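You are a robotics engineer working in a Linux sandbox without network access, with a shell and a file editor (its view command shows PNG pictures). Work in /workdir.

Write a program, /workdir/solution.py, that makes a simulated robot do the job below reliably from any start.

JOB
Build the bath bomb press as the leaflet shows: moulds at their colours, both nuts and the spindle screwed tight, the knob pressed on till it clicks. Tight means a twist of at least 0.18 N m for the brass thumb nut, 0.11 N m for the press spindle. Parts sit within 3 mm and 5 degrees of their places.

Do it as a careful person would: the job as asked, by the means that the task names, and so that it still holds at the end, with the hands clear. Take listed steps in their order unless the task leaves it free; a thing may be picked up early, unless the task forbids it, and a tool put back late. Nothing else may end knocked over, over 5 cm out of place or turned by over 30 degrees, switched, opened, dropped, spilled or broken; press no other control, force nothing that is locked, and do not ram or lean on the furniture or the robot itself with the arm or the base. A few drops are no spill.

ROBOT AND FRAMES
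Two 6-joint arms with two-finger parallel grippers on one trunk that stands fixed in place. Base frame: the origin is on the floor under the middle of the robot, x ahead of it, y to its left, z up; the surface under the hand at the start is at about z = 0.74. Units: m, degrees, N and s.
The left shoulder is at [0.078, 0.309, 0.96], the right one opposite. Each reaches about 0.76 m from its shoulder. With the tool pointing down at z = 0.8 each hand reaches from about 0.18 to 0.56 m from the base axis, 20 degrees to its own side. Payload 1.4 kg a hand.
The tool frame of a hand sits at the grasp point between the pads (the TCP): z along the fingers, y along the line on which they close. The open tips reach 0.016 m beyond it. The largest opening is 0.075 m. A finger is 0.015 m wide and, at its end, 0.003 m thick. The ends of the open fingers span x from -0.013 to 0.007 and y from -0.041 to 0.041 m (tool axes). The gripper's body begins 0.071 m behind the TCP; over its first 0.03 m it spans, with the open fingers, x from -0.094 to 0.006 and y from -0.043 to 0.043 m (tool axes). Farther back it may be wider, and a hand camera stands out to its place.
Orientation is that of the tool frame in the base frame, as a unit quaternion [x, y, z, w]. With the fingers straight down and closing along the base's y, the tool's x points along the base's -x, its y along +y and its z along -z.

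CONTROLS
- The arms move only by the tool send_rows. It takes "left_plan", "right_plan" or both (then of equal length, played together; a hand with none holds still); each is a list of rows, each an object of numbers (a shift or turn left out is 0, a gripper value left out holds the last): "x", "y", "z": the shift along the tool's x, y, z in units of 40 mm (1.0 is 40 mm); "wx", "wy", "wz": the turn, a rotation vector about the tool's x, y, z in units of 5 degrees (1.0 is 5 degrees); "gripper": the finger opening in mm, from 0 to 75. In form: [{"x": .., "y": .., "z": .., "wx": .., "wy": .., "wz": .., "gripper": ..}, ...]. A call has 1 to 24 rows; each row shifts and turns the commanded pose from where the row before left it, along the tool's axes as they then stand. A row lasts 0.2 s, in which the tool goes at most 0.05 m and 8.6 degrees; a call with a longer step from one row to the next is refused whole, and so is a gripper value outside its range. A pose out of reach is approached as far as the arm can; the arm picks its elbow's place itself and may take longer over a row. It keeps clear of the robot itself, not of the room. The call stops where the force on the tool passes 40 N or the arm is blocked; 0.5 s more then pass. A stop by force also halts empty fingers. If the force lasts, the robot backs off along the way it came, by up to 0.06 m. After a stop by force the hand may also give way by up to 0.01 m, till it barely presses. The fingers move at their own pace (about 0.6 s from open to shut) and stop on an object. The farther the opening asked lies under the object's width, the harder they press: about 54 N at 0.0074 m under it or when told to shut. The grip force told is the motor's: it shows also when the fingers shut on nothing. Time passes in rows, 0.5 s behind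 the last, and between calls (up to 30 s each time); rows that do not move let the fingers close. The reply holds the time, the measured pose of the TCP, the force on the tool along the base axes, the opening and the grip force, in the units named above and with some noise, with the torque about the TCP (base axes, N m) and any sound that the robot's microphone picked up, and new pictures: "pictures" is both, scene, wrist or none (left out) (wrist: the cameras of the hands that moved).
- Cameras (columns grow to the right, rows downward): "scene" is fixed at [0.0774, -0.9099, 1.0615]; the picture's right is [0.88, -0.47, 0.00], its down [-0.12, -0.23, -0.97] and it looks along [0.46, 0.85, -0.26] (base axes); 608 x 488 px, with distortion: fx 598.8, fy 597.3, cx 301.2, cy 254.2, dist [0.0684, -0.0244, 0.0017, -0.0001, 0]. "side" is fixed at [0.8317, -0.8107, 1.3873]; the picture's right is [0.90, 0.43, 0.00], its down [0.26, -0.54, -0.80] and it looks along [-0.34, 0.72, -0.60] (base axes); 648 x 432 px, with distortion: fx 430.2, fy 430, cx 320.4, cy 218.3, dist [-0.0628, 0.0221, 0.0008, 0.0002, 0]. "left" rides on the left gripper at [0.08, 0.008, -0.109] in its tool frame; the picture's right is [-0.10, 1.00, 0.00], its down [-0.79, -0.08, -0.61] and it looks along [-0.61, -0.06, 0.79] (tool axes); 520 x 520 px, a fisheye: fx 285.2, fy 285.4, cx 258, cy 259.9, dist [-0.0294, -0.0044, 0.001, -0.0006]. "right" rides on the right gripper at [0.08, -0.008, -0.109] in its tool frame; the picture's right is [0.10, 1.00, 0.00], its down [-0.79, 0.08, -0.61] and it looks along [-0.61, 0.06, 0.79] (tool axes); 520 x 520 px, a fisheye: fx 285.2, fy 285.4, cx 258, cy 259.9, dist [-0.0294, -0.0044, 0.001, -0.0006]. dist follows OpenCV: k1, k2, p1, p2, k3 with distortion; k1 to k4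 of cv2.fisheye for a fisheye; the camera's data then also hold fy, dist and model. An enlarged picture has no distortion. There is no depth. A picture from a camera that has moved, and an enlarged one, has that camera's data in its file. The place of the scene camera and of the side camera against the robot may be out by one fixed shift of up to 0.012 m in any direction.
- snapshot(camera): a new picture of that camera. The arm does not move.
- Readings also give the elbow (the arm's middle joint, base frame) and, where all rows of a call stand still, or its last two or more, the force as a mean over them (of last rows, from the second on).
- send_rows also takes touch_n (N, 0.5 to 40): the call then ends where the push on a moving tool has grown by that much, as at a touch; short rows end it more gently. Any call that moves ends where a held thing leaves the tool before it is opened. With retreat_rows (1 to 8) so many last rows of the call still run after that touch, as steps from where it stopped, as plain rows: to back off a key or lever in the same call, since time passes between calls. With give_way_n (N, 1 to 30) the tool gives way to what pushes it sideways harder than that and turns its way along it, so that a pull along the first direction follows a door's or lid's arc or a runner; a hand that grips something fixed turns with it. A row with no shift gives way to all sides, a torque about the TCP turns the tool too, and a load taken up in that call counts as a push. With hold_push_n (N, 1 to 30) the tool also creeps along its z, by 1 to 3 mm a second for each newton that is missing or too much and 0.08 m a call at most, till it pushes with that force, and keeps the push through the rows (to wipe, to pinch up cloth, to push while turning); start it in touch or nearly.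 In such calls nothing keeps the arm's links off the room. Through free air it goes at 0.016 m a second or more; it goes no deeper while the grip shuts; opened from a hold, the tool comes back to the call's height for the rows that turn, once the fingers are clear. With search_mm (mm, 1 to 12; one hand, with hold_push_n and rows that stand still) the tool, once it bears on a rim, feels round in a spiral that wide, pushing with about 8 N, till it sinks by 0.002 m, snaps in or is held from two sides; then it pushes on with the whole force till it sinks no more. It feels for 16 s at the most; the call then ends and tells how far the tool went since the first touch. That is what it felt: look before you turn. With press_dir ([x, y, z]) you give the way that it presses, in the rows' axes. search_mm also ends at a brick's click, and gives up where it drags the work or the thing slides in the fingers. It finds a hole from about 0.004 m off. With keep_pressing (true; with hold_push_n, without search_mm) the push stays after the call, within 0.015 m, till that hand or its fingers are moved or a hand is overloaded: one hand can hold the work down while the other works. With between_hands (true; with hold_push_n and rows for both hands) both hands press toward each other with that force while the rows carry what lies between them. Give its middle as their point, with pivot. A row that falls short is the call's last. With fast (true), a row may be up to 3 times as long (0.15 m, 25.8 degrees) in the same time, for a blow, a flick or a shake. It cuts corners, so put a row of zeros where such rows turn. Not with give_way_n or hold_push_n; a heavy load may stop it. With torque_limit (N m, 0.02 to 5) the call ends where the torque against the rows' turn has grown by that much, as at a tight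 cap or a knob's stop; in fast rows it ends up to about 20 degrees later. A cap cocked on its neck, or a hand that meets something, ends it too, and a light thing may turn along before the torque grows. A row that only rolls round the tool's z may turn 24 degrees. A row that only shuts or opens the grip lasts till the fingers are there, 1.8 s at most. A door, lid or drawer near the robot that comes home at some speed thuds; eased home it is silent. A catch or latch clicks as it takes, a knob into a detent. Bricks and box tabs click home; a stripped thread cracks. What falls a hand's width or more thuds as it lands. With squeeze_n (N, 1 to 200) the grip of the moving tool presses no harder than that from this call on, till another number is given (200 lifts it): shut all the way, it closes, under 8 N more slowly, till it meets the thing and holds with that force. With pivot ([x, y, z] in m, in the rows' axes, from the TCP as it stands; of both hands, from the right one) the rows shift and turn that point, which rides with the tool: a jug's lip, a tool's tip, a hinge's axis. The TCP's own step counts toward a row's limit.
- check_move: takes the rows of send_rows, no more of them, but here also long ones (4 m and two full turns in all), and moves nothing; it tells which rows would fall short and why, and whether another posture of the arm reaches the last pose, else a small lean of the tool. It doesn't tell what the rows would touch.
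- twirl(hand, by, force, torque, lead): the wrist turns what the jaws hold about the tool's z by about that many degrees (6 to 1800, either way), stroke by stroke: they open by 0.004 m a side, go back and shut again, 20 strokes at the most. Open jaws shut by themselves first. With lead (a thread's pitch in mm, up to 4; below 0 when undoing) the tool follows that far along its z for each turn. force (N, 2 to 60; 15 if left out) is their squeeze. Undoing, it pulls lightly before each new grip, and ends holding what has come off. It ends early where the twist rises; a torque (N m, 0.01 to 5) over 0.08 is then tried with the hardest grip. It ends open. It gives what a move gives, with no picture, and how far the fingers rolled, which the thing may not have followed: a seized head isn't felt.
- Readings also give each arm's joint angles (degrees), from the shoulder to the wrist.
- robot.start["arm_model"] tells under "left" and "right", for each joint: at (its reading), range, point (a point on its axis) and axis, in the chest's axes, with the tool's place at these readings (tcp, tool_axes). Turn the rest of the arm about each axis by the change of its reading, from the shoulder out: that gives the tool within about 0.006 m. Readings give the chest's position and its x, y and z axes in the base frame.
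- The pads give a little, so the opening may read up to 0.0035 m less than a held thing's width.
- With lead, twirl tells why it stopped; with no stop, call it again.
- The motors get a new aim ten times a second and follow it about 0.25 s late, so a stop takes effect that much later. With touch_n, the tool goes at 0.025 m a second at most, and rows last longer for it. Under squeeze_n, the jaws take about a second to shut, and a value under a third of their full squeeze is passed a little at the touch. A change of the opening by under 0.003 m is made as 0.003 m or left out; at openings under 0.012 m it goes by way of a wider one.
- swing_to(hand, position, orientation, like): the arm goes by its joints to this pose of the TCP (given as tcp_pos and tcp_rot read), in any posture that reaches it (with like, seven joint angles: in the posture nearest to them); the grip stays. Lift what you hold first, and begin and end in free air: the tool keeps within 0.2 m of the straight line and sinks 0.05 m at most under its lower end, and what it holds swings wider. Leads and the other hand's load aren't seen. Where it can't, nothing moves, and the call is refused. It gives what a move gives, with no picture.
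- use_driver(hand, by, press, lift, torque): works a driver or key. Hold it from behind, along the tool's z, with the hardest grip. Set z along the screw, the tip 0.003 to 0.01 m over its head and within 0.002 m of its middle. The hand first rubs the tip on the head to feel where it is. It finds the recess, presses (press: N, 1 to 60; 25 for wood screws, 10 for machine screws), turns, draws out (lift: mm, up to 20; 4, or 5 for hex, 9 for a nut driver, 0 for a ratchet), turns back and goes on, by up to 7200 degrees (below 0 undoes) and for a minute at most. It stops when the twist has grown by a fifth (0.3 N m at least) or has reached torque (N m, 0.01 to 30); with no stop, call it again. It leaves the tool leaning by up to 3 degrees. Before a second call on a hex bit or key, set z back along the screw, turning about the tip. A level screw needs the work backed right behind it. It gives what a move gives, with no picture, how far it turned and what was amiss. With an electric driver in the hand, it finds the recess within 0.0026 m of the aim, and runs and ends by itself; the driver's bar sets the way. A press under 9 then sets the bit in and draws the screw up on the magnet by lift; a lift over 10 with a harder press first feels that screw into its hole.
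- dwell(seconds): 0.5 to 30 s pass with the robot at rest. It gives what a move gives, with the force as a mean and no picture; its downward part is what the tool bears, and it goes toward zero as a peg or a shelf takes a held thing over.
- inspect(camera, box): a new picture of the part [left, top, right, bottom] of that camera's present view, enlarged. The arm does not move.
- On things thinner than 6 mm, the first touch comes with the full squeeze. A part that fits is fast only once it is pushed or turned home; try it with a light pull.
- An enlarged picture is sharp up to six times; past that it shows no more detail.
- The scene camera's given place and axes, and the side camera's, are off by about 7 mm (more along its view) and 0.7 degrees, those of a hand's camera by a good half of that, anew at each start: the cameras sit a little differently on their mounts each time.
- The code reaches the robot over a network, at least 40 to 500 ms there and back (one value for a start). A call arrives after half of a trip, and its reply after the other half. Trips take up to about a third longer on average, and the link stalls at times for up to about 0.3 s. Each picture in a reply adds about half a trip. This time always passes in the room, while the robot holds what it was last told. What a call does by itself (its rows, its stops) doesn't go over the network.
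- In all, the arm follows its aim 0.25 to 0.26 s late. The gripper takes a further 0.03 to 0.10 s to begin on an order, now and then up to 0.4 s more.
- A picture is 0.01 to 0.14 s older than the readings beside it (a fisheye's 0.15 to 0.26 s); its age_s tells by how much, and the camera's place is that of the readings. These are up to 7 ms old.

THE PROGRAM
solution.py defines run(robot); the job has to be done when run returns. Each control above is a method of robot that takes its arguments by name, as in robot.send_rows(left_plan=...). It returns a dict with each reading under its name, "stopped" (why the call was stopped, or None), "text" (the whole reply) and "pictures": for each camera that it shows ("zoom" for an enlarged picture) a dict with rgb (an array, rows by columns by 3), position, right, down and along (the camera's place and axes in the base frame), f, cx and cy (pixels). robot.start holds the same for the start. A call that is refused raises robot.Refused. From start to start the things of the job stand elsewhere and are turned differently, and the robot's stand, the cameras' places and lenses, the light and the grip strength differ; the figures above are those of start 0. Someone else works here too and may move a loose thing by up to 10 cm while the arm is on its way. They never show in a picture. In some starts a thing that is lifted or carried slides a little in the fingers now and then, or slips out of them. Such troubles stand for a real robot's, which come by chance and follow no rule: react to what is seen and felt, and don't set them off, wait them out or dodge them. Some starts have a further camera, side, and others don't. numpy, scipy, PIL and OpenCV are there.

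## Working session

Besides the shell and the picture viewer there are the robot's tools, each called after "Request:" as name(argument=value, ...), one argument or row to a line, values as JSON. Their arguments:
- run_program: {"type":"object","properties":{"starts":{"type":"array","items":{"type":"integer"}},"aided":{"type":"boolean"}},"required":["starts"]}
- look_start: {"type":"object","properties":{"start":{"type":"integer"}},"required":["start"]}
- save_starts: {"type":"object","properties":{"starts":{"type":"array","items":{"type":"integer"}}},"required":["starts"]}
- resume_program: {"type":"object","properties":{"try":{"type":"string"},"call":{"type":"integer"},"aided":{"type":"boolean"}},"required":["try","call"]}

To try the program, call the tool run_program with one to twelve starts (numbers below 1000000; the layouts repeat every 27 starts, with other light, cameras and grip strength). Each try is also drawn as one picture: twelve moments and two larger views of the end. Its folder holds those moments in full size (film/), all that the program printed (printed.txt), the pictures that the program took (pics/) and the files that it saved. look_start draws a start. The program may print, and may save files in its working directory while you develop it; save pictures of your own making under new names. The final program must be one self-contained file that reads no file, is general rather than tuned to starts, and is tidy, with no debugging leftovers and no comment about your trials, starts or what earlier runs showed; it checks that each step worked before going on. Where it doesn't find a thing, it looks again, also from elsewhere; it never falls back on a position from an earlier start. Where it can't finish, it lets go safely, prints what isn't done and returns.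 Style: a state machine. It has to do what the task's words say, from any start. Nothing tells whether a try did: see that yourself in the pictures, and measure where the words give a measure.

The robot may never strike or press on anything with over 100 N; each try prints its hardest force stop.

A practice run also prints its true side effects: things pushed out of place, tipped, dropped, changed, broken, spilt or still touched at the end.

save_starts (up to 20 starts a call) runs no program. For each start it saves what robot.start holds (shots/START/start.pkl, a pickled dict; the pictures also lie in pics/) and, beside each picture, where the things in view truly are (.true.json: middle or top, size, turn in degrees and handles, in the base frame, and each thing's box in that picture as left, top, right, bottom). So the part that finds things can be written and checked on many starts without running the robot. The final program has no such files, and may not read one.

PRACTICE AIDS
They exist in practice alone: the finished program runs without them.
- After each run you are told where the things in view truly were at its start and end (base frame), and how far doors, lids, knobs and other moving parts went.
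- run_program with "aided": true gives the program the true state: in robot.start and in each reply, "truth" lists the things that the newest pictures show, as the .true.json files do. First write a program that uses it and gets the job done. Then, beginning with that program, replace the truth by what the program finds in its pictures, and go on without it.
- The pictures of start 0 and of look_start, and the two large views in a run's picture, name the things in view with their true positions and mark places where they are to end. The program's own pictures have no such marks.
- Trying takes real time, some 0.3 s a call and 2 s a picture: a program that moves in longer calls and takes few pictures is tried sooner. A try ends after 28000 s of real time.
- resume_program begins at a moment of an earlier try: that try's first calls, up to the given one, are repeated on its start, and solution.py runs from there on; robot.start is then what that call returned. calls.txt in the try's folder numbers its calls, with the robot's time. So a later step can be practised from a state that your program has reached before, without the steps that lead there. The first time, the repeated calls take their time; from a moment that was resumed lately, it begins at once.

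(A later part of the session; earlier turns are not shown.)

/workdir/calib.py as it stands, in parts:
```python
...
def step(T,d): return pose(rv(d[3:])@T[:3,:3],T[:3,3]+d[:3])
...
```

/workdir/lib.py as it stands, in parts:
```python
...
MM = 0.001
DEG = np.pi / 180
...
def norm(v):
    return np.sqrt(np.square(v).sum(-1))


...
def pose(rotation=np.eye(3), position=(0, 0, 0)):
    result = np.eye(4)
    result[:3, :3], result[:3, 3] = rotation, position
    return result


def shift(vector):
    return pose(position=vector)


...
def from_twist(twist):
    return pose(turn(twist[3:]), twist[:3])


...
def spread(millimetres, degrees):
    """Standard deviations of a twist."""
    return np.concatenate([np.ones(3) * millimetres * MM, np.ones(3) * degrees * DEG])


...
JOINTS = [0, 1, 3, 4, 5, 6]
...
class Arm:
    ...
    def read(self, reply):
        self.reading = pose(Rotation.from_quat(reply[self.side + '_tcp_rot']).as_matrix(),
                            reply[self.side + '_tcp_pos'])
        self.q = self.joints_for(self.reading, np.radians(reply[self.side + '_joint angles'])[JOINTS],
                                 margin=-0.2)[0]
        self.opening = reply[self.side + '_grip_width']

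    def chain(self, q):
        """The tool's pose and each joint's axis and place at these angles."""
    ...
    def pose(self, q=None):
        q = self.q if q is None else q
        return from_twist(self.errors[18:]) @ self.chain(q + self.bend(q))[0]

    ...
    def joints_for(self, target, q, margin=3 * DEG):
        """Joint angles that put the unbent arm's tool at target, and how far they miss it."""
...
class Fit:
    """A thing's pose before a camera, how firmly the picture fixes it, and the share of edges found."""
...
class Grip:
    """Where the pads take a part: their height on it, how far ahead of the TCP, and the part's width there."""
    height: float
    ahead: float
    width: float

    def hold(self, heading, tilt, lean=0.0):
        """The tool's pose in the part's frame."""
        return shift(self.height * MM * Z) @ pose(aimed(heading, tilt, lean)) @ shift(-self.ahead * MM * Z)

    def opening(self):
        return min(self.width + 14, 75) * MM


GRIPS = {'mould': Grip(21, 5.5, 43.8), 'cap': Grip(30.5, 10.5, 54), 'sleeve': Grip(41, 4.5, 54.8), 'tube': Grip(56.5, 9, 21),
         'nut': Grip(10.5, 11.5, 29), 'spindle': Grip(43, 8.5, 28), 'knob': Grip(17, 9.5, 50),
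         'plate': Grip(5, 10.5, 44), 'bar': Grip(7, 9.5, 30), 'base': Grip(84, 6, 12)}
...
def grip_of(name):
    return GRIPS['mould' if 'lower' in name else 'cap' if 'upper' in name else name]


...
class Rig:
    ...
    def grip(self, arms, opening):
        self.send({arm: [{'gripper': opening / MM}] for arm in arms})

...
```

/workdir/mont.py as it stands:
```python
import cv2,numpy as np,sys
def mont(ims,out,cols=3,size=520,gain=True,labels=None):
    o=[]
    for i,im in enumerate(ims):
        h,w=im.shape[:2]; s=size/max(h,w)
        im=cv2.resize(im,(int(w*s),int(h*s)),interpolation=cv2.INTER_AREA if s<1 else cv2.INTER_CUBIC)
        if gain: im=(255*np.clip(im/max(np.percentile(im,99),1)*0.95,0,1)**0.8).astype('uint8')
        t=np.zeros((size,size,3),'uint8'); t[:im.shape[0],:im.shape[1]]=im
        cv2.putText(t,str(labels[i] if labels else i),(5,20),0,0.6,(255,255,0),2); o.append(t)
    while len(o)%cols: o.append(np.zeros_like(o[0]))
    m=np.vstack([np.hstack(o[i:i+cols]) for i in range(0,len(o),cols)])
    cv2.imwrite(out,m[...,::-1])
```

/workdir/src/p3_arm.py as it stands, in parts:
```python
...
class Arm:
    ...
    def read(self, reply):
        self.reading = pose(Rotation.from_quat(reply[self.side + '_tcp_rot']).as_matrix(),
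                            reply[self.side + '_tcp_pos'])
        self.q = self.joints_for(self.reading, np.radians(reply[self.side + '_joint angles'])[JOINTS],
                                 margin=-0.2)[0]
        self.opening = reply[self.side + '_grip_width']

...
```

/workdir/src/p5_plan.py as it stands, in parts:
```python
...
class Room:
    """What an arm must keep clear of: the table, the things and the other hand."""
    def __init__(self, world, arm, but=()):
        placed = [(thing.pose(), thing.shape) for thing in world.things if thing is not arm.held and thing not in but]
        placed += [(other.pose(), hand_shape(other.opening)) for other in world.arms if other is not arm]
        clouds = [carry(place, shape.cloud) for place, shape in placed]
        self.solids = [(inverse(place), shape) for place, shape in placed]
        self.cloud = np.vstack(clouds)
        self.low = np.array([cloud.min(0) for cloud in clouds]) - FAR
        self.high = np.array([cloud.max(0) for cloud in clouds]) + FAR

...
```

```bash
        """Opens the fingers and draws them off the part."""
        part, arm.held = arm.held, None
        self.world.hand_over(part, onto)
        self.world.loosen(part, spread((1, 1, 2), (1.5, 1.5, 0.5)))
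        self.grip([arm], min(arm.opening + 12 * MM, 75 * MM))
        self.slide(arm, backed(arm.pose(), 32 * MM))
E
cat > src/p7_job.py <<'E'


# ---------------------------------------------------------------- the job

WORK_PLACE = np.array([0.30, 0.0, TABLE + 19 * MM])
# Where the hands look from: x, y, z, heading and tilt.
LOOKOUTS = {'left': [(0.36, 0.22, 0.96, -40, 15), (0.42, 0.12, 0.95, -30, 15), (0.44, 0.08, 0.94, -75, 8),
                     (0.48, 0.19, 0.94, 0, 15), (0.49, 0.33, 0.94, 0, 15), (0.49, 0.31, 0.93, 45, 12)],
            'right': [(0.42, -0.13, 0.95, 10, 15), (0.44, -0.22, 0.94, 60, 5), (0.48, -0.34, 0.94, 0, 15),
                      (0.46, -0.50, 0.94, -10, 15), (0.49, -0.46, 0.93, -50, 12), (0.55, -0.46, 0.93, 0, 25)]}
REST = {'left': (0.29, 0.42, 0.97, 0, 0), 'right': (0.29, -0.42, 0.97, 0, 0)}


def lookout(x, y, z, heading, tilt):
    return pose(aimed(heading * DEG, tilt * DEG), (x, y, z))


@dataclass
class Step:
    """A part to fit: its seat on the base, the heights at which it meets a rim, and the step it centres on."""
    name: str
    y: float
    z: float
    rims: tuple
    on: 'Step' = None
    part: Body = None


def leaflet():
    lowers = [Step(colour + ' lower mould', y, -5, (0,)) for colour, y in POCKETS.items()][::-1]
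    sleeves = [Step('sleeve', lower.y, 0, (25,), lower) for lower in lowers]
    uppers = [Step(sleeve.on.name.replace('lower', 'upper'), sleeve.y, 26.2, (52,), sleeve) for sleeve in sleeves]
    tubes = [Step('tube', y, 0, (120, 97.4)) for y in (-POST, POST)]
    plate, bar = Step('plate', 0, 63, (120, 97.4)), Step('bar', 0, 97.4, (120,))
    nuts = [Step('nut', y, 111.4, (120,)) for y in (-POST, POST)]
    spindle = Step('spindle', 0, 76.4, (111.4,), bar)
    return [*lowers, *sleeves, *uppers, *tubes, plate, bar, *nuts, spindle, Step('knob', 0, 127.4, (137.4,), spindle)]


class Job(Rig):
    """The state machine: each state is a method that returns the next one."""

    def __init__(self, robot):
        super().__init__(robot)
        self.steps, self.base = leaflet(), None
        self.step = self.part = self.arm = self.hold = self.spot = None

    def missing(self):
        names = [step.name for step in self.steps] + ['cream tray', 'blue tray']
        for thing in self.world.things:
            if thing.name in names:
                names.remove(thing.name)
        return names

    def find(self, views):
        for late in (False, True):
            self.world.find([name for name in self.missing() if (name == 'spindle') == late], views)

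    def survey(self):
        self.base = self.world.add('base', shift((0.47, -0.08, WORK_PLACE[2])), np.diag(spread((15, 45, 0.1), (0.05, 0.05, 4)) ** 2))
        views = []
        for places in zip(*(LOOKOUTS[arm.side] for arm in self.arms)):
            self.glide({arm: [self.joints(arm, lookout(*place))] for arm, place in zip(self.arms, places)}, 36 * MM)
            views.append(self.look(self.right))
            if len(views) == 1 and not seen(self.base):
                self.base.nudge(np.append(np.zeros(3), np.pi * Z))
                views = [self.look(self.right)]
            views.append(self.look(self.left))
        self.find(views)
        note('missing', self.missing())  # dev
        return self.bring_base

    def park(self, arm):
        if norm((arm.pose() - lookout(*REST[arm.side]))[:3, 3]) > 20 * MM:
            self.travel(arm, lookout(*REST[arm.side]))

    def bring_base(self):
        """Both hands lift the base by its posts and set it down where both can work on it."""
        grip, start = GRIPS['base'], self.base.pose()
        flipped = start[1, 1] < 0
        goal = pose(turn(np.pi * flipped * Z), WORK_PLACE)
        self.watched, holds = {self.base: NUDGE}, {}
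        for arm, side in zip(self.arms, (1, -1)):
            post = shift(side * (-1 if flipped else 1) * POST * MM * Y)
            room, choices = Room(self.world, arm), []
            for tilt, heading in itertools.product(range(0, 31, 10), range(-90, 31, 15)):
                hold = post @ pose(turn(np.pi * flipped * Z)) @ grip.hold(side * heading * DEG, tilt * DEG)
                worth = min(best_turn(room, arm, place, hold, 40 * MM, 45 * MM, TURNS[:1])[0] for place in (start, goal))
                choices.append((worth - 0.02 * tilt - 0.004 * abs(heading), tilt, heading, hold))
            best = max(choices, key=lambda choice: choice[0])
            note('  post', arm.side, best[:3])  # dev
            holds[arm] = best[3]
            self.travel(arm, backed(self.base.pose() @ holds[arm], 60 * MM), 40 * MM)
            self.look(arm)
        for arm in self.arms:
            self.slide(arm, self.base.pose() @ holds[arm])
            self.look(arm)
            self.slide(arm, self.base.pose() @ holds[arm])
        self.grip(self.arms, 0)
        note('  posts', [arm.opening for arm in self.arms])  # dev
        start = self.base.pose()
        holds = {arm: inverse(start) @ arm.pose() for arm in self.arms}
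        near = pose(goal[:3, :3], (goal[0, 3], start[1, 3], goal[2, 3]))
        places = [start, shift(35 * MM * Z) @ start, shift(35 * MM * Z) @ near, shift(35 * MM * Z) @ goal, goal]
        for before, after in itertools.pairwise(places):
            self.glide({arm: self.line(arm, after @ holds[arm], before @ holds[arm]) for arm in self.arms}, 12 * MM)
        self.base.local = goal
        self.world.loosen(self.base, spread((5, 5, 0.3), (0.1, 0.1, 2)))
        self.grip(self.arms, 40 * MM)
        self.glide({arm: self.line(arm, backed(arm.pose(), 70 * MM)) for arm in self.arms}, 15 * MM)
        for arm in self.arms:
            self.look(arm)
        note('  base', self.base.local[:3, 3] / MM, bearing(self.base.local[:, 0]) / DEG)  # dev
        return self.choose

    def seat(self, step, height=None):
        """Where a step's part is to sit, or to hover with its foot at a height over the base."""
        place = np.array([0, step.y, step.z if height is None else height]) * MM
        if step.on:
            below = step.on.part.local
            place[:2] = (below[:3, 3] + below[:3, 2] * (step.rims[0] * MM - below[2, 3]) / below[2, 2])[:2]
        return self.base.pose() @ shift(place)

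    def choose(self):
        """Picks the next step, the part for it, and how to take it there or to a spot on the way."""
        self.step = step = next((step for step in self.steps if not step.part), None)
        if step is None or step.name == STOP_AT:
            return None
        parts = [thing for thing in self.world.things if thing.name == step.name and thing.parent is None]
        if not parts:
            raise Trouble(f'no {step.name} is in sight')
        self.part = part = min(parts, key=lambda part: norm((part.pose() - self.seat(step))[:3, 3]))
        grip, rise = grip_of(step.name), (step.rims[0] - step.z + 15) * MM
        rooms = {arm: Room(self.world, arm, [part]) for arm in self.arms}
        direct, staged = [], []
        for arm, tilt in itertools.product(self.arms, (0, 10, 20, 30, 40, 50)):
            hold = grip.hold(0, tilt * DEG)
            worth, spin = best_turn(rooms[arm], arm, part.pose(), hold, grip.opening(), 45 * MM)
            if worth > 0:
                there = best_turn(rooms[arm], arm, self.seat(step), hold, grip.opening(), rise)[0]
                note('   ', arm.side, tilt, round(worth, 2), round(there, 2))  # dev
                staged.append((min(worth, 1.5) - 0.01 * tilt, arm, spin @ hold))
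                if there > 0.7 and worth > 0.7:
                    direct.append((min(worth, there, 1.5) - 0.01 * tilt, arm, spin @ hold))
        if not staged:
            raise Trouble(f'the {step.name} is out of reach')
        _, self.arm, self.hold = max(direct or staged, key=lambda choice: choice[0])
        self.spot = None if direct else self.free_spot(rooms[self.arm])
        return self.grasp

    def free_spot(self, room):
        """A clear place on the table where the part can be set down and taken again for its seat."""
        seat = self.seat(self.step)[:3, 3]
        taker = min(self.arms, key=lambda arm: norm(seat - arm.points[0]))
        spots = grid(np.arange(0.26, 0.5, 0.02), np.arange(-0.44, 0.45, 0.02), [TABLE])
        strain = np.max([abs(norm((spots - arm.points[0])[:, :2]) - 0.36) for arm in (taker, self.arm)], 0)
        for spot in spots[np.argsort(strain + 0.15 * norm(spots - seat))]:
            if norm((room.cloud - spot)[:, :2]).min() > self.part.shape.radius + 25 * MM and \
                    min(shape.gap(carry(local, spot[None]))[0] for local, shape in room.solids) > 0 and \
                    best_turn(room, self.arm, shift(spot), self.hold, grip_of(self.part.name).opening(), 30 * MM)[0] > 1:
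                return shift(spot)
        raise Trouble('there is no free spot on the table')

    def grasp(self):
        arm, part, grip = self.arm, self.part, grip_of(self.part.name)
        self.watched = {part: NUDGE}
        self.park(next(other for other in self.arms if other is not arm))
        self.travel(arm, backed(part.pose() @ self.hold, 60 * MM), grip.opening())
        self.look(arm)
        if not seen(part):
            raise Trouble(f'the {part.name} is not where it was')
        self.slide(arm, backed(part.pose() @ self.hold, 28 * MM), 12 * MM)
        self.look(arm)
        tool = part.pose() @ self.hold
        self.settle(arm, backed(tool, 24 * MM), tool[:3, 2])
        self.slide(arm, tool)
        self.look(arm)
        note('  at grasp', to_twist(inverse(part.pose() @ self.hold) @ arm.pose()) / spread(1, 1))  # dev
        self.take(arm, part, grip)
        self.watched = {}
        self.slide(arm, shift(45 * MM * Z) @ arm.pose(), 10 * MM)
        self.look(arm)
        note('  in hand', to_twist(part.local @ self.hold) / spread(1, 1))  # dev
        return self.fit if self.spot is None else self.set_down

    def turned(self, place, rise):
        """The best turn about its axis for putting the held part at a place."""
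        arm = self.arm
        worth, spin = best_turn(Room(self.world, arm), arm, place, inverse(self.part.local), arm.opening + 12 * MM, rise)
        if worth < 0:
            raise Trouble(f'there is no room to put down the {self.part.name}')
        return spin

    def set_down(self):
        arm, part = self.arm, self.part
        place = self.spot @ self.turned(self.spot, 30 * MM)
        self.travel(arm, shift(30 * MM * Z) @ place @ inverse(part.local))
        self.look(arm)
        self.settle(arm, shift(8 * MM * Z) @ place @ inverse(part.local), -Z)
        self.slide(arm, shift(-2 * MM * Z) @ place @ inverse(part.local), 3 * MM)
        note('  set down', to_twist(inverse(place) @ part.pose()) / spread(1, 1))  # dev
        self.let_go(arm, None)
        self.look(arm)
        return self.choose

    def fit(self):
        arm, part, step = self.arm, self.part, self.step
        spin = self.turned(self.seat(step), (step.rims[0] - step.z + 15) * MM)

        def tool(height):
            return self.seat(step, height) @ spin @ inverse(part.local)

        def off(height):
            return to_twist(inverse(self.seat(step, height)) @ part.pose() @ inverse(spin)) / spread(1, 1)

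        self.watched = {self.base: NUDGE}
        self.travel(arm, tool(step.rims[0] + 15))
        self.look(arm)
        for rim in step.rims:
            for attempt in range(5):
                for _ in range(4):
                    self.settle(arm, tool(rim + 3), -Z)
                    self.look(arm)
                    note('  hover', off(rim + 3))  # dev
                    if norm(off(rim + 3)[:2]) < 0.5 and norm(off(rim + 3)[3:5]) < 1:
                        break
                depth = max(rim - 7, step.z - 1)
                self.slide(arm, tool(depth), 2 * MM)
                self.look(arm)
                note('  entered', off(depth))  # dev
                if off(rim)[2] < -3:
                    break
                self.slide(arm, tool(rim + 6))
            else:
                raise Trouble(f'the {part.name} does not go in')
            if rim != step.rims[-1]:
                self.slide(arm, tool(step.rims[-1] + 10))
        self.slide(arm, tool(step.z - 1), 5 * MM)
        self.look(arm)
        note('  seated', off(step.z))  # dev
        self.watched = {self.base: NUDGE, part: NUDGE}
        self.let_go(arm, self.base)
        self.look(arm)
        note('  left', off(step.z))  # dev
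        step.part = part
        return self.choose


def seen(thing):
    return thing.fit is not None and thing.fit.merit() > 0.5
E
cat > src/dev.py <<'E'


import pickle, os, time, sys, traceback
np.set_printoptions(precision=2, suppress=True, linewidth=200)
class Rec:
    def __init__(s, robot):
        s.r = robot; s.start = robot.start; s.Refused = robot.Refused; s.f = open('log.pkl', 'wb'); s.put(('start', {}, robot.start)); s.n = 0; s.clock = 0
    def put(s, x): pickle.dump(x, s.f); s.f.flush()
    def __getattr__(s, n):
        def f(**k):
            r = getattr(s.r, n)(**k); s.put((n, k, r)); s.n += 1; s.clock = r.get('clock', s.clock); return r
        return f
REC = None
def note(*a):
    with open('notes.txt', 'a') if REC else open(os.dup(1), 'w') as f: print('%4d %4.0f' % (REC.n, REC.clock) if REC else '', *a, file=f)
def shown(rig, v):
    W = rig.world; sc = 1.5
    note('    look', v.arm.side[0], ' '.join('%s:%.2f' % (t.name[:1] + t.name[-11:-8] if ' m' in t.name else t.name[:5], t.fit.merit()) for t in W.things if t.fit and (t.fit.merit() < 0.5 and t.fit.count > 40 and 'tray' not in t.name or t in rig.watched or t is v.arm.held)))
    if not REC: return
    im = cv2.resize(v.rgb, None, fx=sc, fy=sc, interpolation=cv2.INTER_CUBIC); im = (255 * np.clip(im / np.percentile(im, 99), 0, 1) ** 0.8).astype('uint8'); cam = v.arm.camera.pose()
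    for t in W.things:
        T = inverse(cam) @ t.pose(); e = visible(v, t.shape, T, v.screens + W.screens(cam, t))[0]
        for u in v.project(carry(T, e[:, :3])): cv2.circle(im, tuple(int(x) for x in ((u + 0.5) * sc - 0.5) * 16), 12, (0, 255, 0) if t.fit and t.fit.merit() > 0.4 else (255, 0, 0), -1, cv2.LINE_AA, 4)
    os.makedirs('ov', exist_ok=True); cv2.imwrite('ov/%04d.jpg' % REC.n, im[..., ::-1])
class Un(pickle.Unpickler):
    def find_class(s, m, n): return globals()[n] if n in globals() and not m.startswith(('numpy', 'scipy')) else super().find_class(m, n)
class Pk(pickle.Pickler):
    def reducer_override(s, o):
        if isinstance(o, type) and globals().get(o.__name__) is o and not o.__module__.startswith(('numpy', 'scipy')): return eval, (repr(o.__name__),)
        return NotImplemented
def dump(x):
    seen_ = {}
    def go(o):
        if id(o) in seen_: return seen_[id(o)]
        if isinstance(o, Shape): return ('@shape', next((k for k in SHAPES if SHAPES[k] is o), None))
        if isinstance(o, (list, tuple)): return type(o)(go(e) for e in o)
        if isinstance(o, dict): return ['@dict'] + [(go(k), go(v)) for k, v in o.items()]
        if globals().get(type(o).__name__) is type(o) and hasattr(o, '__dict__'):
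            d = seen_[id(o)] = {'@': type(o).__name__}
            d.update({k: go(v) for k, v in o.__dict__.items() if k != 'robot'}); return d
        return o
    return go(x)
def undump(x):
    seen_ = {}
    def go(o):
        if isinstance(o, tuple) and len(o) == 2 and isinstance(o[0], str) and o[0] == '@shape': return SHAPES.get(o[1])
        if isinstance(o, list) and o and isinstance(o[0], str) and o[0] == '@dict': return {go(k): go(v) for k, v in o[1:]}
        if isinstance(o, (list, tuple)): return type(o)(go(e) for e in o)
        if isinstance(o, dict):
            if id(o) not in seen_:
                r = seen_[id(o)] = object.__new__(globals()[o['@']]); r.__dict__.update({k: go(v) for k, v in o.items() if k != '@'})
            return seen_[id(o)]
        return o
    return go(x)
def checkpoint(job, state):
    note('==', state.__name__, job.step.name if job.step else '', job.arm.side if job.arm else '')
    if REC:
        os.makedirs('st', exist_ok=True); pickle.dump((state.__name__, dump(job)), open('st/%04d.pkl' % REC.n, 'wb'))
def restore(path):
    name, d = pickle.load(open(path, 'rb')); job = undump(d); return job, getattr(job, name)
def run(robot):
    global REC
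    REC = Rec(robot)
    if RESUME:
        job, state = restore(RESUME); job.robot = REC; REC.n = int(RESUME[-8:-4])
    else:
        job = Job(REC); state = job.survey
    try:
        while state:
            checkpoint(job, state)
            state = state()
    except Exception:
        note(traceback.format_exc()); print(traceback.format_exc()[-300:])
E
cat > build.sh <<'E'
#!/bin/bash
# usage: build.sh [STOP_AT] [RESUME]
cd /workdir; cat src/p0_head.py src/p1_geo.py src/p2_view.py src/p2_shape.py src/p2_parts.py src/p3_arm.py src/p4_world.py src/p[5-9]*.py src/dev.py > lib.py
echo "STOP_AT, RESUME = '$1', '$2'" >> lib.py
E
./build.sh plate; cat > t5.py <<'E'
from lib import *
from tools import *
import sys,time
for d in sorted(glob.glob('runs/009*')):
    if sys.argv[1:] and d[-2:] not in sys.argv: continue
    L=load(d[5:])
    class R: start=L[0][2]
    J=Job(R); W=J.world; t0=time.time(); V=[]
    base=J.base=W.add('base',shift((0.47,-0.08,0.759))@pose(turn(Z*np.pi*(d[-2:]=='51'))),np.diag(spread((15,45,0.1),(0.05,0.05,4))**2))
    for i,c,r in shots(L):
        if i==0: continue
        for a in W.arms: a.read(r)
        v=View(r['pictures'][c]); a=W.arms[c=='right']; W.absorb(v,a,{}); V.append(v)
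    import lib; lib.note=lambda *a: None
    J.find(V); m=J.missing(); t1=time.time()
    W.find(m,V,True)
    T=truth_poses(int(d[-2:])); G=T[0][1]@inverse(base.local); out=[]
    for b in W.things:
        p=(G@b.local)[:3,3]; c=[t[:3,3] for k,t in T if k==b.name]
        e=min([p-x for x in c],key=norm) if c else p
        tl=np.degrees(np.arccos(b.local[2,2]))
        if norm(e)>0.005 or tl>2: out.append('%s %s %.0f'%(b.name[:7],(e*1000).round().astype(int),tl))
    print(d[-2:],'%.0fs %.0fs'%(t1-t0,time.time()-t1),m,J.missing(),'; '.join(out))
    pickle.dump(('choose',dump(J)),open('/tmp/J%s.pkl'%d[-2:],'wb'))
E
export OMP_NUM_THREADS=1; (python3 t5.py 27 28 29 32 33 36 > /tmp/o1 2>&1 & python3 t5.py 41 43 46 49 51 52 > /tmp/o2 2>&1; wait); cat /tmp/o1 /tmp/o2
```

```text
27 28s 0s [] [] cream t [ 519 -370  739] 0; blue tr [611 -71 738] 0; knob [ 482 -429  741] 1; spindle [ 604 -501  738] 1
28 36s 0s [] [] cream t [ 521 -421  739] 0; blue tr [ 618 -121  740] 0; knob [ 482 -481  743] 0; bar [-4  1 14] 4; spindle [ 596 -620  740] 0
29 32s 0s [] [] bar [ 1 -1 11] 2; cream t [ 520 -370  739] 0; blue tr [616 -69 739] 2; knob [ 471 -508  739] 6; spindle [ 592 -442  742] 0
32 34s 0s [] [] cream t [ 521 -470  740] 0; blue tr [ 615 -162  740] 0; knob [ 483 -528  745] 0; spindle [ 598 -551  743] 0
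33 30s 0s [] [] cream t [ 520 -320  740] 0; blue tr [615 -19 738] 0; knob [ 482 -380  742] 0; spindle [ 586 -419  742] 0
36 32s 16s ['tube'] [] cream t [ 518 -371  740] 0; blue tr [615 -70 740] 0; knob [ 467 -510  740] 1; spindle [ 551 -491  739] 0; tube [-28 -12  12] 78
41 31s 0s [] [] cream t [ 520 -371  738] 0; blue tr [612 -70 738] 0; knob [ 499 -535  736] 1; spindle [ 559 -436  746] 0
43 27s 0s [] [] cream t [ 519 -371  740] 0; blue tr [618 -70 738] 0; knob [ 482 -430  742] 1; spindle [ 504 -516  741] 0
46 33s 55s ['spindle'] ['spindle'] blue tr [ 617 -121  736] 0; cream t [ 512 -445  740] 0; knob [ 471 -504  743] 0
49 32s 0s [] [] teal lo [ 2 -2 -5] 1; yellow  [ 4 -6 -9] 0; pink lo [ 1 -2 -5] 1; sleeve [  5  -7 -10] 1; teal up [  5  -7 -11] 1; yellow  [ 2 -2 -5] 1; pink up [ 3 -3 -6] 1; cream t [ 519 -472  740] 0; blue tr [ 620 -171  738] 1; sleeve [-1 -8 -6] 1; knob [ 475 -557  743] 2; spindle [ 495 -621  740] 0
51 32s 0s [] [] cream t [ 517 -371  738] 0; blue tr [630 -71 737] 0; knob [ 456 -463  741] 5; spindle [ 539 -459  745] 4
52 28s 0s [] [] cream t [ 517 -471  740] 1; blue tr [ 651 -171  739] 0; knob [ 476 -610  740] 1; spindle [ 577 -572  744] 0
```

```bash
cd /workdir && cat > fake.py <<'E'
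import lib
from lib import *
from tools import *
import sys,time
class Fake:
    class Refused(Exception): pass
    def __init__(s,J): s.J=J; s.rows=0; s.calls=0; s.C={a:a.chain(a.aim)[0] for a in J.arms}; s.q={a:a.aim for a in J.arms}; s.g={a:a.opening for a in J.arms}
    def reply(s):
        r={'stopped':None,'text':''}
        for a in s.J.arms:
            r[a.side+'_tcp_pos']=s.C[a][:3,3]; r[a.side+'_tcp_rot']=Rotation.from_matrix(s.C[a][:3,:3]).as_quat(); j=np.zeros(7); j[JOINTS]=np.degrees(s.q[a]); r[a.side+'_joint angles']=j; r[a.side+'_grip_width']=s.g[a]
        return r
    def send_rows(s,**k):
        s.calls+=1; s.rows+=max(len(k.get(a.side+'_plan',[])) for a in s.J.arms)
        for a in s.J.arms:
            for row in k.get(a.side+'_plan',[]):
                t=np.array([row.get(x,0) for x in('x','y','z','wx','wy','wz')])*spread(40,5)
                assert norm(t[:3])<0.05 and norm(t[3:])<8.6*DEG,t
                s.C[a]=s.C[a]@from_twist(t); s.q[a]=a.joints_for(s.C[a],s.q[a],-0.2)[0]
                if 'gripper' in row: s.g[a]=row['gripper']*MM or (grip_of(s.J.part.name).width if s.J.part else 12)*MM
        return s.reply()
    def twirl(s,**k): return dict(s.reply(),text='tight',stopped='tight')
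def look(J,arm,*a):
    J.robot.looks=getattr(J.robot,'looks',0)+1
    for t in J.world.things: t.fit=Fit(None,None,None,0.9,0.9,100,0)
Job.look=look
for st in sys.argv[2:]:
    J,_=restore('/tmp/J%s.pkl'%st); J.robot=Fake(J); state=J.bring_base; t0=time.time(); out=[]
    if sys.argv[1]=='q':
        def nt(*a):
            if a[0]=='  route' and a[3]<-4: out.append('r%.0f'%a[3])
        lib.note=nt
    try:
        while state:
            lib.note('==',state.__name__,J.step and J.step.name)
            if state.__name__=='grasp': out.append('%s:%s%.0f%s'%(J.part.name[:1]+J.part.name[-11:-9] if ' m' in J.part.name else J.part.name[:3],J.arm.side[0],np.degrees(np.arccos(-J.hold[2,2].clip(-1,1))),'' if J.spot is None else '>'))
            state=state()
    except Trouble as e: out.append('TROUBLE %s'%e)
    print(st,'cpu %.0f robot %.0fs looks %d'%(time.time()-t0,J.robot.rows*0.2+J.robot.calls*0.8,J.robot.looks),*out)
E
export OMP_NUM_THREADS=1; python3 fake.py v 27 2>&1 | grep -v settle | head -70;
```

```text
 == bring_base None
   post left (np.float64(2.063567213044952), 20, 0)
   route left 0.945 0.0
   post right (np.float64(2.3156411828822154), 0, 30)
   route right 0.961 0.0
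   posts [0.012, 0.012]
   base [300.   0. 759.] 0.0
 == choose None
     left 0 2.5 -0.2
     left 10 2.5 -1.0
     left 20 2.5 -1.0
     left 30 2.5 -0.63
     left 40 2.5 0.42
     left 50 1.45 0.97
 == grasp teal lower mould
   route right 0.919 0.0
   route left 0.94 0.0
   at grasp [ 0.15 -0.1  -0.02  0.01  0.02 -0.01]
   took teal lower mould 43.8
   in hand [-0.42  0.    0.07  0.03 -0.06  0.03]
 == fit teal lower mould
   route left 0.94 0.0
   hover [-0.09  0.15 -0.13  0.03  0.02  0.  ]
   entered [-0.09  0.15 -0.13  0.03  0.02  0.  ]
   seated [-0.09  0.15 -1.13  0.03  0.02  0.  ]
   left [ 0.06 -0.02 -0.93 -0.01 -0.02  0.01]
 == choose teal lower mould
     left 0 2.49 1.39
     left 10 2.49 1.14
     left 20 2.49 0.97
     left 30 2.49 0.89
     left 40 2.49 0.89
     left 50 1.43 0.97
 == grasp yellow lower mould
   route left 0.9 0.0
   at grasp [ 0.14  0.01  0.04 -0.    0.03 -0.  ]
   took yellow lower mould 43.8
   in hand [-0.17  0.   -0.14  0.   -0.04 -0.  ]
 == fit yellow lower mould
   route left 0.86 0.0
   hover [-0.11  0.12 -0.04  0.02  0.02  0.  ]
   entered [-0.11  0.12 -0.04  0.02  0.02  0.  ]
   seated [-0.11  0.12 -1.04  0.02  0.02  0.  ]
   left [-0.08  0.08 -0.96  0.02  0.02  0.  ]
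 == choose yellow lower mould
     left 0 2.5 1.39
     left 10 2.5 1.14
     left 20 2.5 0.28
     left 30 2.5 -0.65
     left 40 2.5 0.69
     left 50 1.39 0.88
     right 40 1.42 -1.0
     right 50 1.24 -1.0
 == grasp pink lower mould
   route left 0.86 0.0
   at grasp [ 0.14 -0.    0.04  0.    0.03 -0.  ]
   took pink lower mould 43.8
   in hand [-0.18  0.   -0.13 -0.   -0.03  0.  ]
 == fit pink lower mould
   route left 0.86 -0.3
   hover [-0.12  0.1  -0.04  0.02  0.02  0.  ]
   entered [-0.12  0.1  -0.04  0.02  0.02  0.  ]
   seated [-0.12  0.1  -1.04  0.02  0.02  0.  ]
   left [-0.09  0.09 -0.97  0.02  0.02  0.  ]
 == choose pink lower mould
     left 30 2.49 2.48
     left 40 2.49 2.5
     left 50 2.46 2.5
 == grasp sleeve
   route left 0.86 0.0
```

```bash
cd /workdir && cat > ed.py <<'E'
def sub(f,a,b,n=1):
    f='/workdir/src/'+f if '/' not in f else f
    s=open(f).read(); assert a in s,(f,a); open(f,'w').write(s.replace(a,b) if n==0 else s.replace(a,b,n))
def cut(f,a,b,new):
    f='/workdir/src/'+f if '/' not in f else f
    s=open(f).read(); i=s.index(a); j=s.index(b,i) if b else len(s); open(f,'w').write(s[:i]+new+s[j:])
E
python3 - <<'E'
from ed import *
sub('p5_plan.py',"for other in world.arms if other is not arm]","for other in world.arms if other not in (arm, *but)]")
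sub('p7_job.py',"Room(self.world, arm, [part]) for arm","Room(self.world, arm, [part, *self.arms]) for arm")
E
./build.sh plate; export OMP_NUM_THREADS=1; (python3 fake.py q 27 28 29 32 33 36 > /tmp/o1 2>&1 & python3 fake.py q 41 43 46 49 51 52 > /tmp/o2 2>&1; wait); cat /tmp/o1 /tmp/o2
```

```text
27 cpu 10 robot 245s looks 51 tlo:l0 ylo:l0 plo:l0 sle:l30 sle:l30 TROUBLE the sleeve is out of reach
28 cpu 19 robot 539s looks 109 tlo:l0 ylo:l0 plo:l0 sle:l30 sle:l20 sle:l40 tup:l0 yup:l0 pup:l0 tub:r30 tub:r30
29 cpu 18 robot 593s looks 115 tlo:l0 ylo:l0 plo:l0 sle:l30 sle:l30 sle:l50> sle:l0 tup:l0 yup:l0 pup:l0 tub:r30 tub:r30
32 cpu 19 robot 539s looks 109 tlo:l0 ylo:l0 plo:l0 sle:l40 sle:l30 sle:l40 tup:l0 yup:l20 pup:l0 tub:r30 tub:r30
33 cpu 19 robot 594s looks 115 tlo:l0 ylo:l0 plo:l0 sle:l30 sle:l30 sle:l50> sle:l0 tup:l0 yup:l0 pup:l0 tub:r30 tub:r30
36 cpu 15 robot 485s looks 98 tlo:l0 ylo:l0 plo:l0 sle:l30 sle:l30 sle:l40 tup:l0 yup:l0 pup:l0 tub:r30 TROUBLE the tube is out of reach
41 cpu 19 robot 547s looks 109 tlo:l0 ylo:l0 plo:l0 sle:l30 sle:l30 sle:l40 tup:l0 yup:l0 pup:l0 tub:r30 tub:r30
43 cpu 16 robot 551s looks 109 tlo:l0 ylo:l0 plo:l0 sle:l40 sle:l30 sle:l0 tup:l0 yup:l0 pup:l0 tub:r30 tub:r30
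46 cpu 17 robot 554s looks 109 tlo:l0 ylo:l0 plo:l0 sle:l40 sle:l30 sle:l40 tup:l30 yup:l0 pup:l0 tub:r30 tub:r30
49 cpu 20 robot 575s looks 115 tlo:l0 ylo:l0 plo:l0 sle:l40 sle:l30 sle:l50> sle:l0 tup:l0 yup:l20 pup:l0 tub:r30 tub:r30
51 cpu 16 robot 554s looks 109 tlo:l0 ylo:l0 plo:l0 sle:l50 sle:l40 sle:l50 tup:l0 yup:l0 pup:l0 tub:r30 tub:r30
52 cpu 19 robot 584s looks 115 tlo:l0 ylo:l0 plo:l0 sle:l30 sle:l30 sle:l50> sle:l0 tup:l0 yup:l0 pup:l0 tub:r30 tub:r30
```

```bash
cd /workdir && python3 - <<'E'
from ed import *
sub('p5_plan.py',"""    width: float

""","""    width: float
    lift: float = 15

""")
sub('p5_plan.py',"Grip(56.5, 9, 21)","Grip(56.5, 9, 21, 22)")
sub('p5_plan.py',"Grip(43, 8.5, 28)","Grip(43, 8.5, 28, 44)")
sub('p7_job.py',"hold, grip.opening(), 45 * MM)","hold, grip.opening(), grip.lift * MM)")
sub('p7_job.py',"shift(45 * MM * Z) @ arm.pose(), 10 * MM)","shift(grip.lift * MM * Z) @ arm.pose(), 8 * MM)")
sub('p7_job.py',"(0, 10, 20, 30, 40, 50)","(0, 10, 20, 30, 40, 48, 55)")
E
./build.sh plate; cp lib.py solution.py; export OMP_NUM_THREADS=1; python3 fake.py q 27
```

```text
27 cpu 19 robot 577s looks 115 tlo:l0 ylo:l0 plo:l0 sle:l30 sle:l30 sle:l55> sle:l0 tup:l0 yup:l0 pup:l0 tub:r30 tub:r30
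```

Request:
run_program(
  starts=[2,5,6,16],
)

```text
start 2: the program ran to its end; ended at 458 s after 246 calls; force stops 0; side effects: none; picture: runs/010_start2/film.png
truly, at the start (base frame, m): press base middle [0.49, -0.07, 0.81], turned -90.0 degrees; pink lower mould middle [0.461, 0.166, 0.759], turned -90.0 degrees; mould sleeve middle [0.698, 0.4, 0.766], turned -130.0 degrees; pink upper mould middle [0.545, 0.25, 0.762], turned -90.0 degrees; yellow lower mould middle [0.461, 0.334, 0.759], turned -90.0 degrees; mould sleeve middle [0.629, 0.25, 0.77], turned -90.0 degrees; yellow upper mould middle [0.545, 0.166, 0.762], turned -90.0 degrees; teal lower mould middle [0.461, 0.25, 0.759], turned -90.0 degrees; mould sleeve middle [0.629, 0.166, 0.77], turned -90.0 degrees; teal upper mould middle [0.545, 0.334, 0.762], turned -90.0 degrees; wide press plate middle [0.59, -0.07, 0.761], turned -90.0 degrees; red head bar middle [0.668, -0.147, 0.762], turned -86.0 degrees; stop tube middle [0.56, -0.3, 0.775], turned -90.0 degrees; stop tube middle [0.557, -0.492, 0.771], turned 79.0 degrees; brass thumb nut middle [0.48, -0.295, 0.751], turned -90.0 degrees; brass thumb nut middle [0.458, -0.383, 0.751], turned 104.0 degrees
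truly, at the end (base frame, m): press base middle [0.306, 0.002, 0.81], turned -89.0 degrees; pink lower mould middle [0.31, 0.079, 0.769], turned -120.0 degrees; mould sleeve middle [0.43, 0.171, 0.775], turned -155.0 degrees; pink upper mould middle [0.545, 0.25, 0.762], turned -90.0 degrees; yellow lower mould middle [0.311, 0.001, 0.769], turned -135.0 degrees; mould sleeve middle [0.311, 0.0, 0.786], turned -134.0 degrees; yellow upper mould middle [0.545, 0.166, 0.762], turned -90.0 degrees; teal lower mould middle [0.312, -0.077, 0.769], turned -60.0 degrees; mould sleeve middle [0.313, -0.077, 0.786], turned -165.0 degrees; teal upper mould middle [0.545, 0.334, 0.762], turned -90.0 degrees; wide press plate middle [0.59, -0.07, 0.761], turned -90.0 degrees; red head bar middle [0.668, -0.147, 0.762], turned -86.0 degrees; stop tube middle [0.56, -0.3, 0.775], turned -90.0 degrees; stop tube middle [0.557, -0.492, 0.771], turned 79.0 degrees; brass thumb nut middle [0.48, -0.295, 0.751], turned -90.0 degrees; brass thumb nut middle [0.458, -0.383, 0.751], turned 104.0 degrees
Traceback (most recent call last):
  File "solution.py", line 1512, in run
    state = state()
  File "solution.py", line 1362, in grasp
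    raise Trouble(f'the {part.name} is not where it was')
<run_path>.Trouble: the sleeve is not where it was

start 5: the program ran to its end; ended at 306 s after 176 calls; force stops 0; side effects: none; picture: runs/010_start5/film.png
truly, at the start (base frame, m): press base middle [0.481, -0.161, 0.81], turned -92.0 degrees; pink lower mould middle [0.461, 0.066, 0.759], turned -90.0 degrees; mould sleeve middle [0.629, 0.234, 0.77], turned -90.0 degrees; pink upper mould middle [0.545, 0.15, 0.762], turned -90.0 degrees; yellow lower mould middle [0.461, 0.234, 0.759], turned -90.0 degrees; mould sleeve middle [0.629, 0.15, 0.77], turned -90.0 degrees; yellow upper mould middle [0.545, 0.066, 0.762], turned -90.0 degrees; teal lower mould middle [0.461, 0.15, 0.759], turned -90.0 degrees; mould sleeve middle [0.629, 0.066, 0.77], turned -90.0 degrees; teal upper mould middle [0.532, 0.316, 0.758], turned 152.0 degrees; wide press plate middle [0.59, -0.17, 0.761], turned -90.0 degrees; red head bar middle [0.657, -0.17, 0.763], turned -90.0 degrees; stop tube middle [0.56, -0.4, 0.775], turned -90.0 degrees; stop tube middle [0.479, -0.609, 0.771], turned 85.0 degrees; brass thumb nut middle [0.48, -0.395, 0.751], turned -90.0 degrees; brass thumb nut middle [0.517, -0.443, 0.751], turned -59.0 degrees
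truly, at the end (base frame, m): press base middle [0.292, 0.001, 0.81], turned -89.0 degrees; pink lower mould middle [0.296, 0.079, 0.769], turned -58.0 degrees; mould sleeve middle [0.629, 0.234, 0.77], turned -90.0 degrees; pink upper mould middle [0.545, 0.15, 0.762], turned -90.0 degrees; yellow lower mould middle [0.298, 0.001, 0.769], turned -134.0 degrees; mould sleeve middle [0.629, 0.15, 0.77], turned -90.0 degrees; yellow upper mould middle [0.545, 0.066, 0.762], turned -90.0 degrees; teal lower mould middle [0.3, -0.077, 0.769], turned -43.0 degrees; mould sleeve middle [0.629, 0.066, 0.77], turned -90.0 degrees; teal upper mould middle [0.532, 0.316, 0.758], turned 152.0 degrees; wide press plate middle [0.59, -0.17, 0.761], turned -90.0 degrees; red head bar middle [0.657, -0.17, 0.763], turned -90.0 degrees; stop tube middle [0.56, -0.4, 0.775], turned -90.0 degrees; stop tube middle [0.479, -0.609, 0.771], turned 85.0 degrees; brass thumb nut middle [0.48, -0.395, 0.751], turned -90.0 degrees; brass thumb nut middle [0.517, -0.443, 0.751], turned -59.0 degrees
Traceback (most recent call last):
  File "solution.py", line 1512, in run
    state = state()
  File "solution.py", line 1362, in grasp
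    raise Trouble(f'the {part.name} is not where it was')
<run_path>.Trouble: the sleeve is not where it was

start 6: the program ran to its end; ended at 217 s after 105 calls; force stops 0; side effects: none; picture: runs/010_start6/film.png
truly, at the start (base frame, m): press base middle [0.472, -0.031, 0.81], turned -88.0 degrees; pink lower mould middle [0.461, 0.216, 0.759], turned -90.0 degrees; mould sleeve middle [0.709, 0.451, 0.766], turned -165.0 degrees; pink upper mould middle [0.545, 0.3, 0.762], turned -90.0 degrees; yellow lower mould middle [0.461, 0.384, 0.759], turned -90.0 degrees; mould sleeve middle [0.629, 0.3, 0.77], turned -90.0 degrees; yellow upper mould middle [0.545, 0.216, 0.762], turned -90.0 degrees; teal lower mould middle [0.461, 0.3, 0.759], turned -90.0 degrees; mould sleeve middle [0.629, 0.216, 0.77], turned -90.0 degrees; teal upper mould middle [0.545, 0.384, 0.762], turned -90.0 degrees; wide press plate middle [0.59, -0.02, 0.761], turned -90.0 degrees; red head bar middle [0.657, -0.02, 0.763], turned -90.0 degrees; stop tube middle [0.56, -0.25, 0.775], turned -90.0 degrees; stop tube middle [0.52, -0.458, 0.771], turned 92.0 degrees; brass thumb nut middle [0.48, -0.245, 0.751], turned -90.0 degrees; brass thumb nut middle [0.48, -0.305, 0.751], turned -90.0 degrees
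truly, at the end (base frame, m): press base middle [0.3, 0.003, 0.81], turned -90.0 degrees; pink lower mould middle [0.461, 0.216, 0.759], turned -90.0 degrees; mould sleeve middle [0.709, 0.451, 0.766], turned -165.0 degrees; pink upper mould middle [0.545, 0.3, 0.762], turned -90.0 degrees; yellow lower mould middle [0.481, 0.309, 0.759], turned -90.0 degrees; mould sleeve middle [0.629, 0.3, 0.77], turned -90.0 degrees; yellow upper mould middle [0.545, 0.216, 0.762], turned -90.0 degrees; teal lower mould middle [0.306, -0.074, 0.769], turned -60.0 degrees; mould sleeve middle [0.629, 0.216, 0.77], turned -90.0 degrees; teal upper mould middle [0.545, 0.384, 0.762], turned -90.0 degrees; wide press plate middle [0.59, -0.02, 0.761], turned -90.0 degrees; red head bar middle [0.657, -0.02, 0.763], turned -90.0 degrees; stop tube middle [0.56, -0.25, 0.775], turned -90.0 degrees; stop tube middle [0.52, -0.458, 0.771], turned 92.0 degrees; brass thumb nut middle [0.48, -0.245, 0.751], turned -90.0 degrees; brass thumb nut middle [0.48, -0.305, 0.751], turned -90.0 degrees
ne 1512, in run
    state = state()
  File "solution.py", line 1370, in grasp
    self.take(arm, part, grip)
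    ~~~~~~~~~^^^^^^^^^^^^^^^^^
  File "solution.py", line 1176, in take
    raise Trouble(f'the fingers missed the {part.name}')
<run_path>.Trouble: the fingers missed the yellow lower mould

start 16: the program ran to its end; ended at 761 s after 438 calls; force stops 0; side effects: none; picture: runs/010_start16/film.png
truly, at the start (base frame, m): press base middle [0.49, -0.07, 0.81], turned -90.0 degrees; pink lower mould middle [0.461, 0.166, 0.759], turned -90.0 degrees; mould sleeve middle [0.499, 0.418, 0.766], turned 36.0 degrees; pink upper mould middle [0.545, 0.25, 0.762], turned -90.0 degrees; yellow lower mould middle [0.461, 0.334, 0.759], turned -90.0 degrees; mould sleeve middle [0.629, 0.25, 0.77], turned -90.0 degrees; yellow upper mould middle [0.545, 0.166, 0.762], turned -90.0 degrees; teal lower mould middle [0.461, 0.25, 0.759], turned -90.0 degrees; mould sleeve middle [0.629, 0.166, 0.77], turned -90.0 degrees; teal upper mould middle [0.545, 0.334, 0.762], turned -90.0 degrees; wide press plate middle [0.59, -0.07, 0.761], turned -90.0 degrees; red head bar middle [0.646, -0.118, 0.763], turned 88.0 degrees; stop tube middle [0.56, -0.3, 0.775], turned -90.0 degrees; stop tube middle [0.562, -0.514, 0.771], turned 38.0 degrees; brass thumb nut middle [0.48, -0.295, 0.751], turned -90.0 degrees; brass thumb nut middle [0.48, -0.355, 0.751], turned -90.0 degrees
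truly, at the end (base frame, m): press base middle [0.306, 0.01, 0.81], turned -89.0 degrees; pink lower mould middle [0.31, 0.088, 0.769], turned -119.0 degrees; mould sleeve middle [0.31, 0.088, 0.786], turned -114.0 degrees; pink upper mould middle [0.486, 0.292, 0.762], turned -92.0 degrees; yellow lower mould middle [0.312, 0.009, 0.769], turned -119.0 degrees; mould sleeve middle [0.313, 0.009, 0.786], turned -149.0 degrees; yellow upper mould middle [0.313, 0.008, 0.804], turned 135.0 degrees; teal lower mould middle [0.314, -0.068, 0.769], turned -61.0 degrees; mould sleeve middle [0.314, -0.067, 0.786], turned -152.0 degrees; teal upper mould middle [0.314, -0.067, 0.804], turned 31.0 degrees; wide press plate middle [0.59, -0.07, 0.761], turned -90.0 degrees; red head bar middle [0.646, -0.118, 0.763], turned 88.0 degrees; stop tube middle [0.56, -0.3, 0.775], turned -90.0 degrees; stop tube middle [0.562, -0.514, 0.771], turned 38.0 degrees; brass thumb nut middle [0.48, -0.295, 0.751], turned -90.0 degrees; brass thumb nut middle [0.48, -0.355, 0.751], turned -90.0 degrees
line 1512, in run
    state = state()
  File "solution.py", line 1370, in grasp
    self.take(arm, part, grip)
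    ~~~~~~~~~^^^^^^^^^^^^^^^^^
  File "solution.py", line 1176, in take
    raise Trouble(f'the fingers missed the {part.name}')
<run_path>.Trouble: the fingers missed the pink upper mould
```

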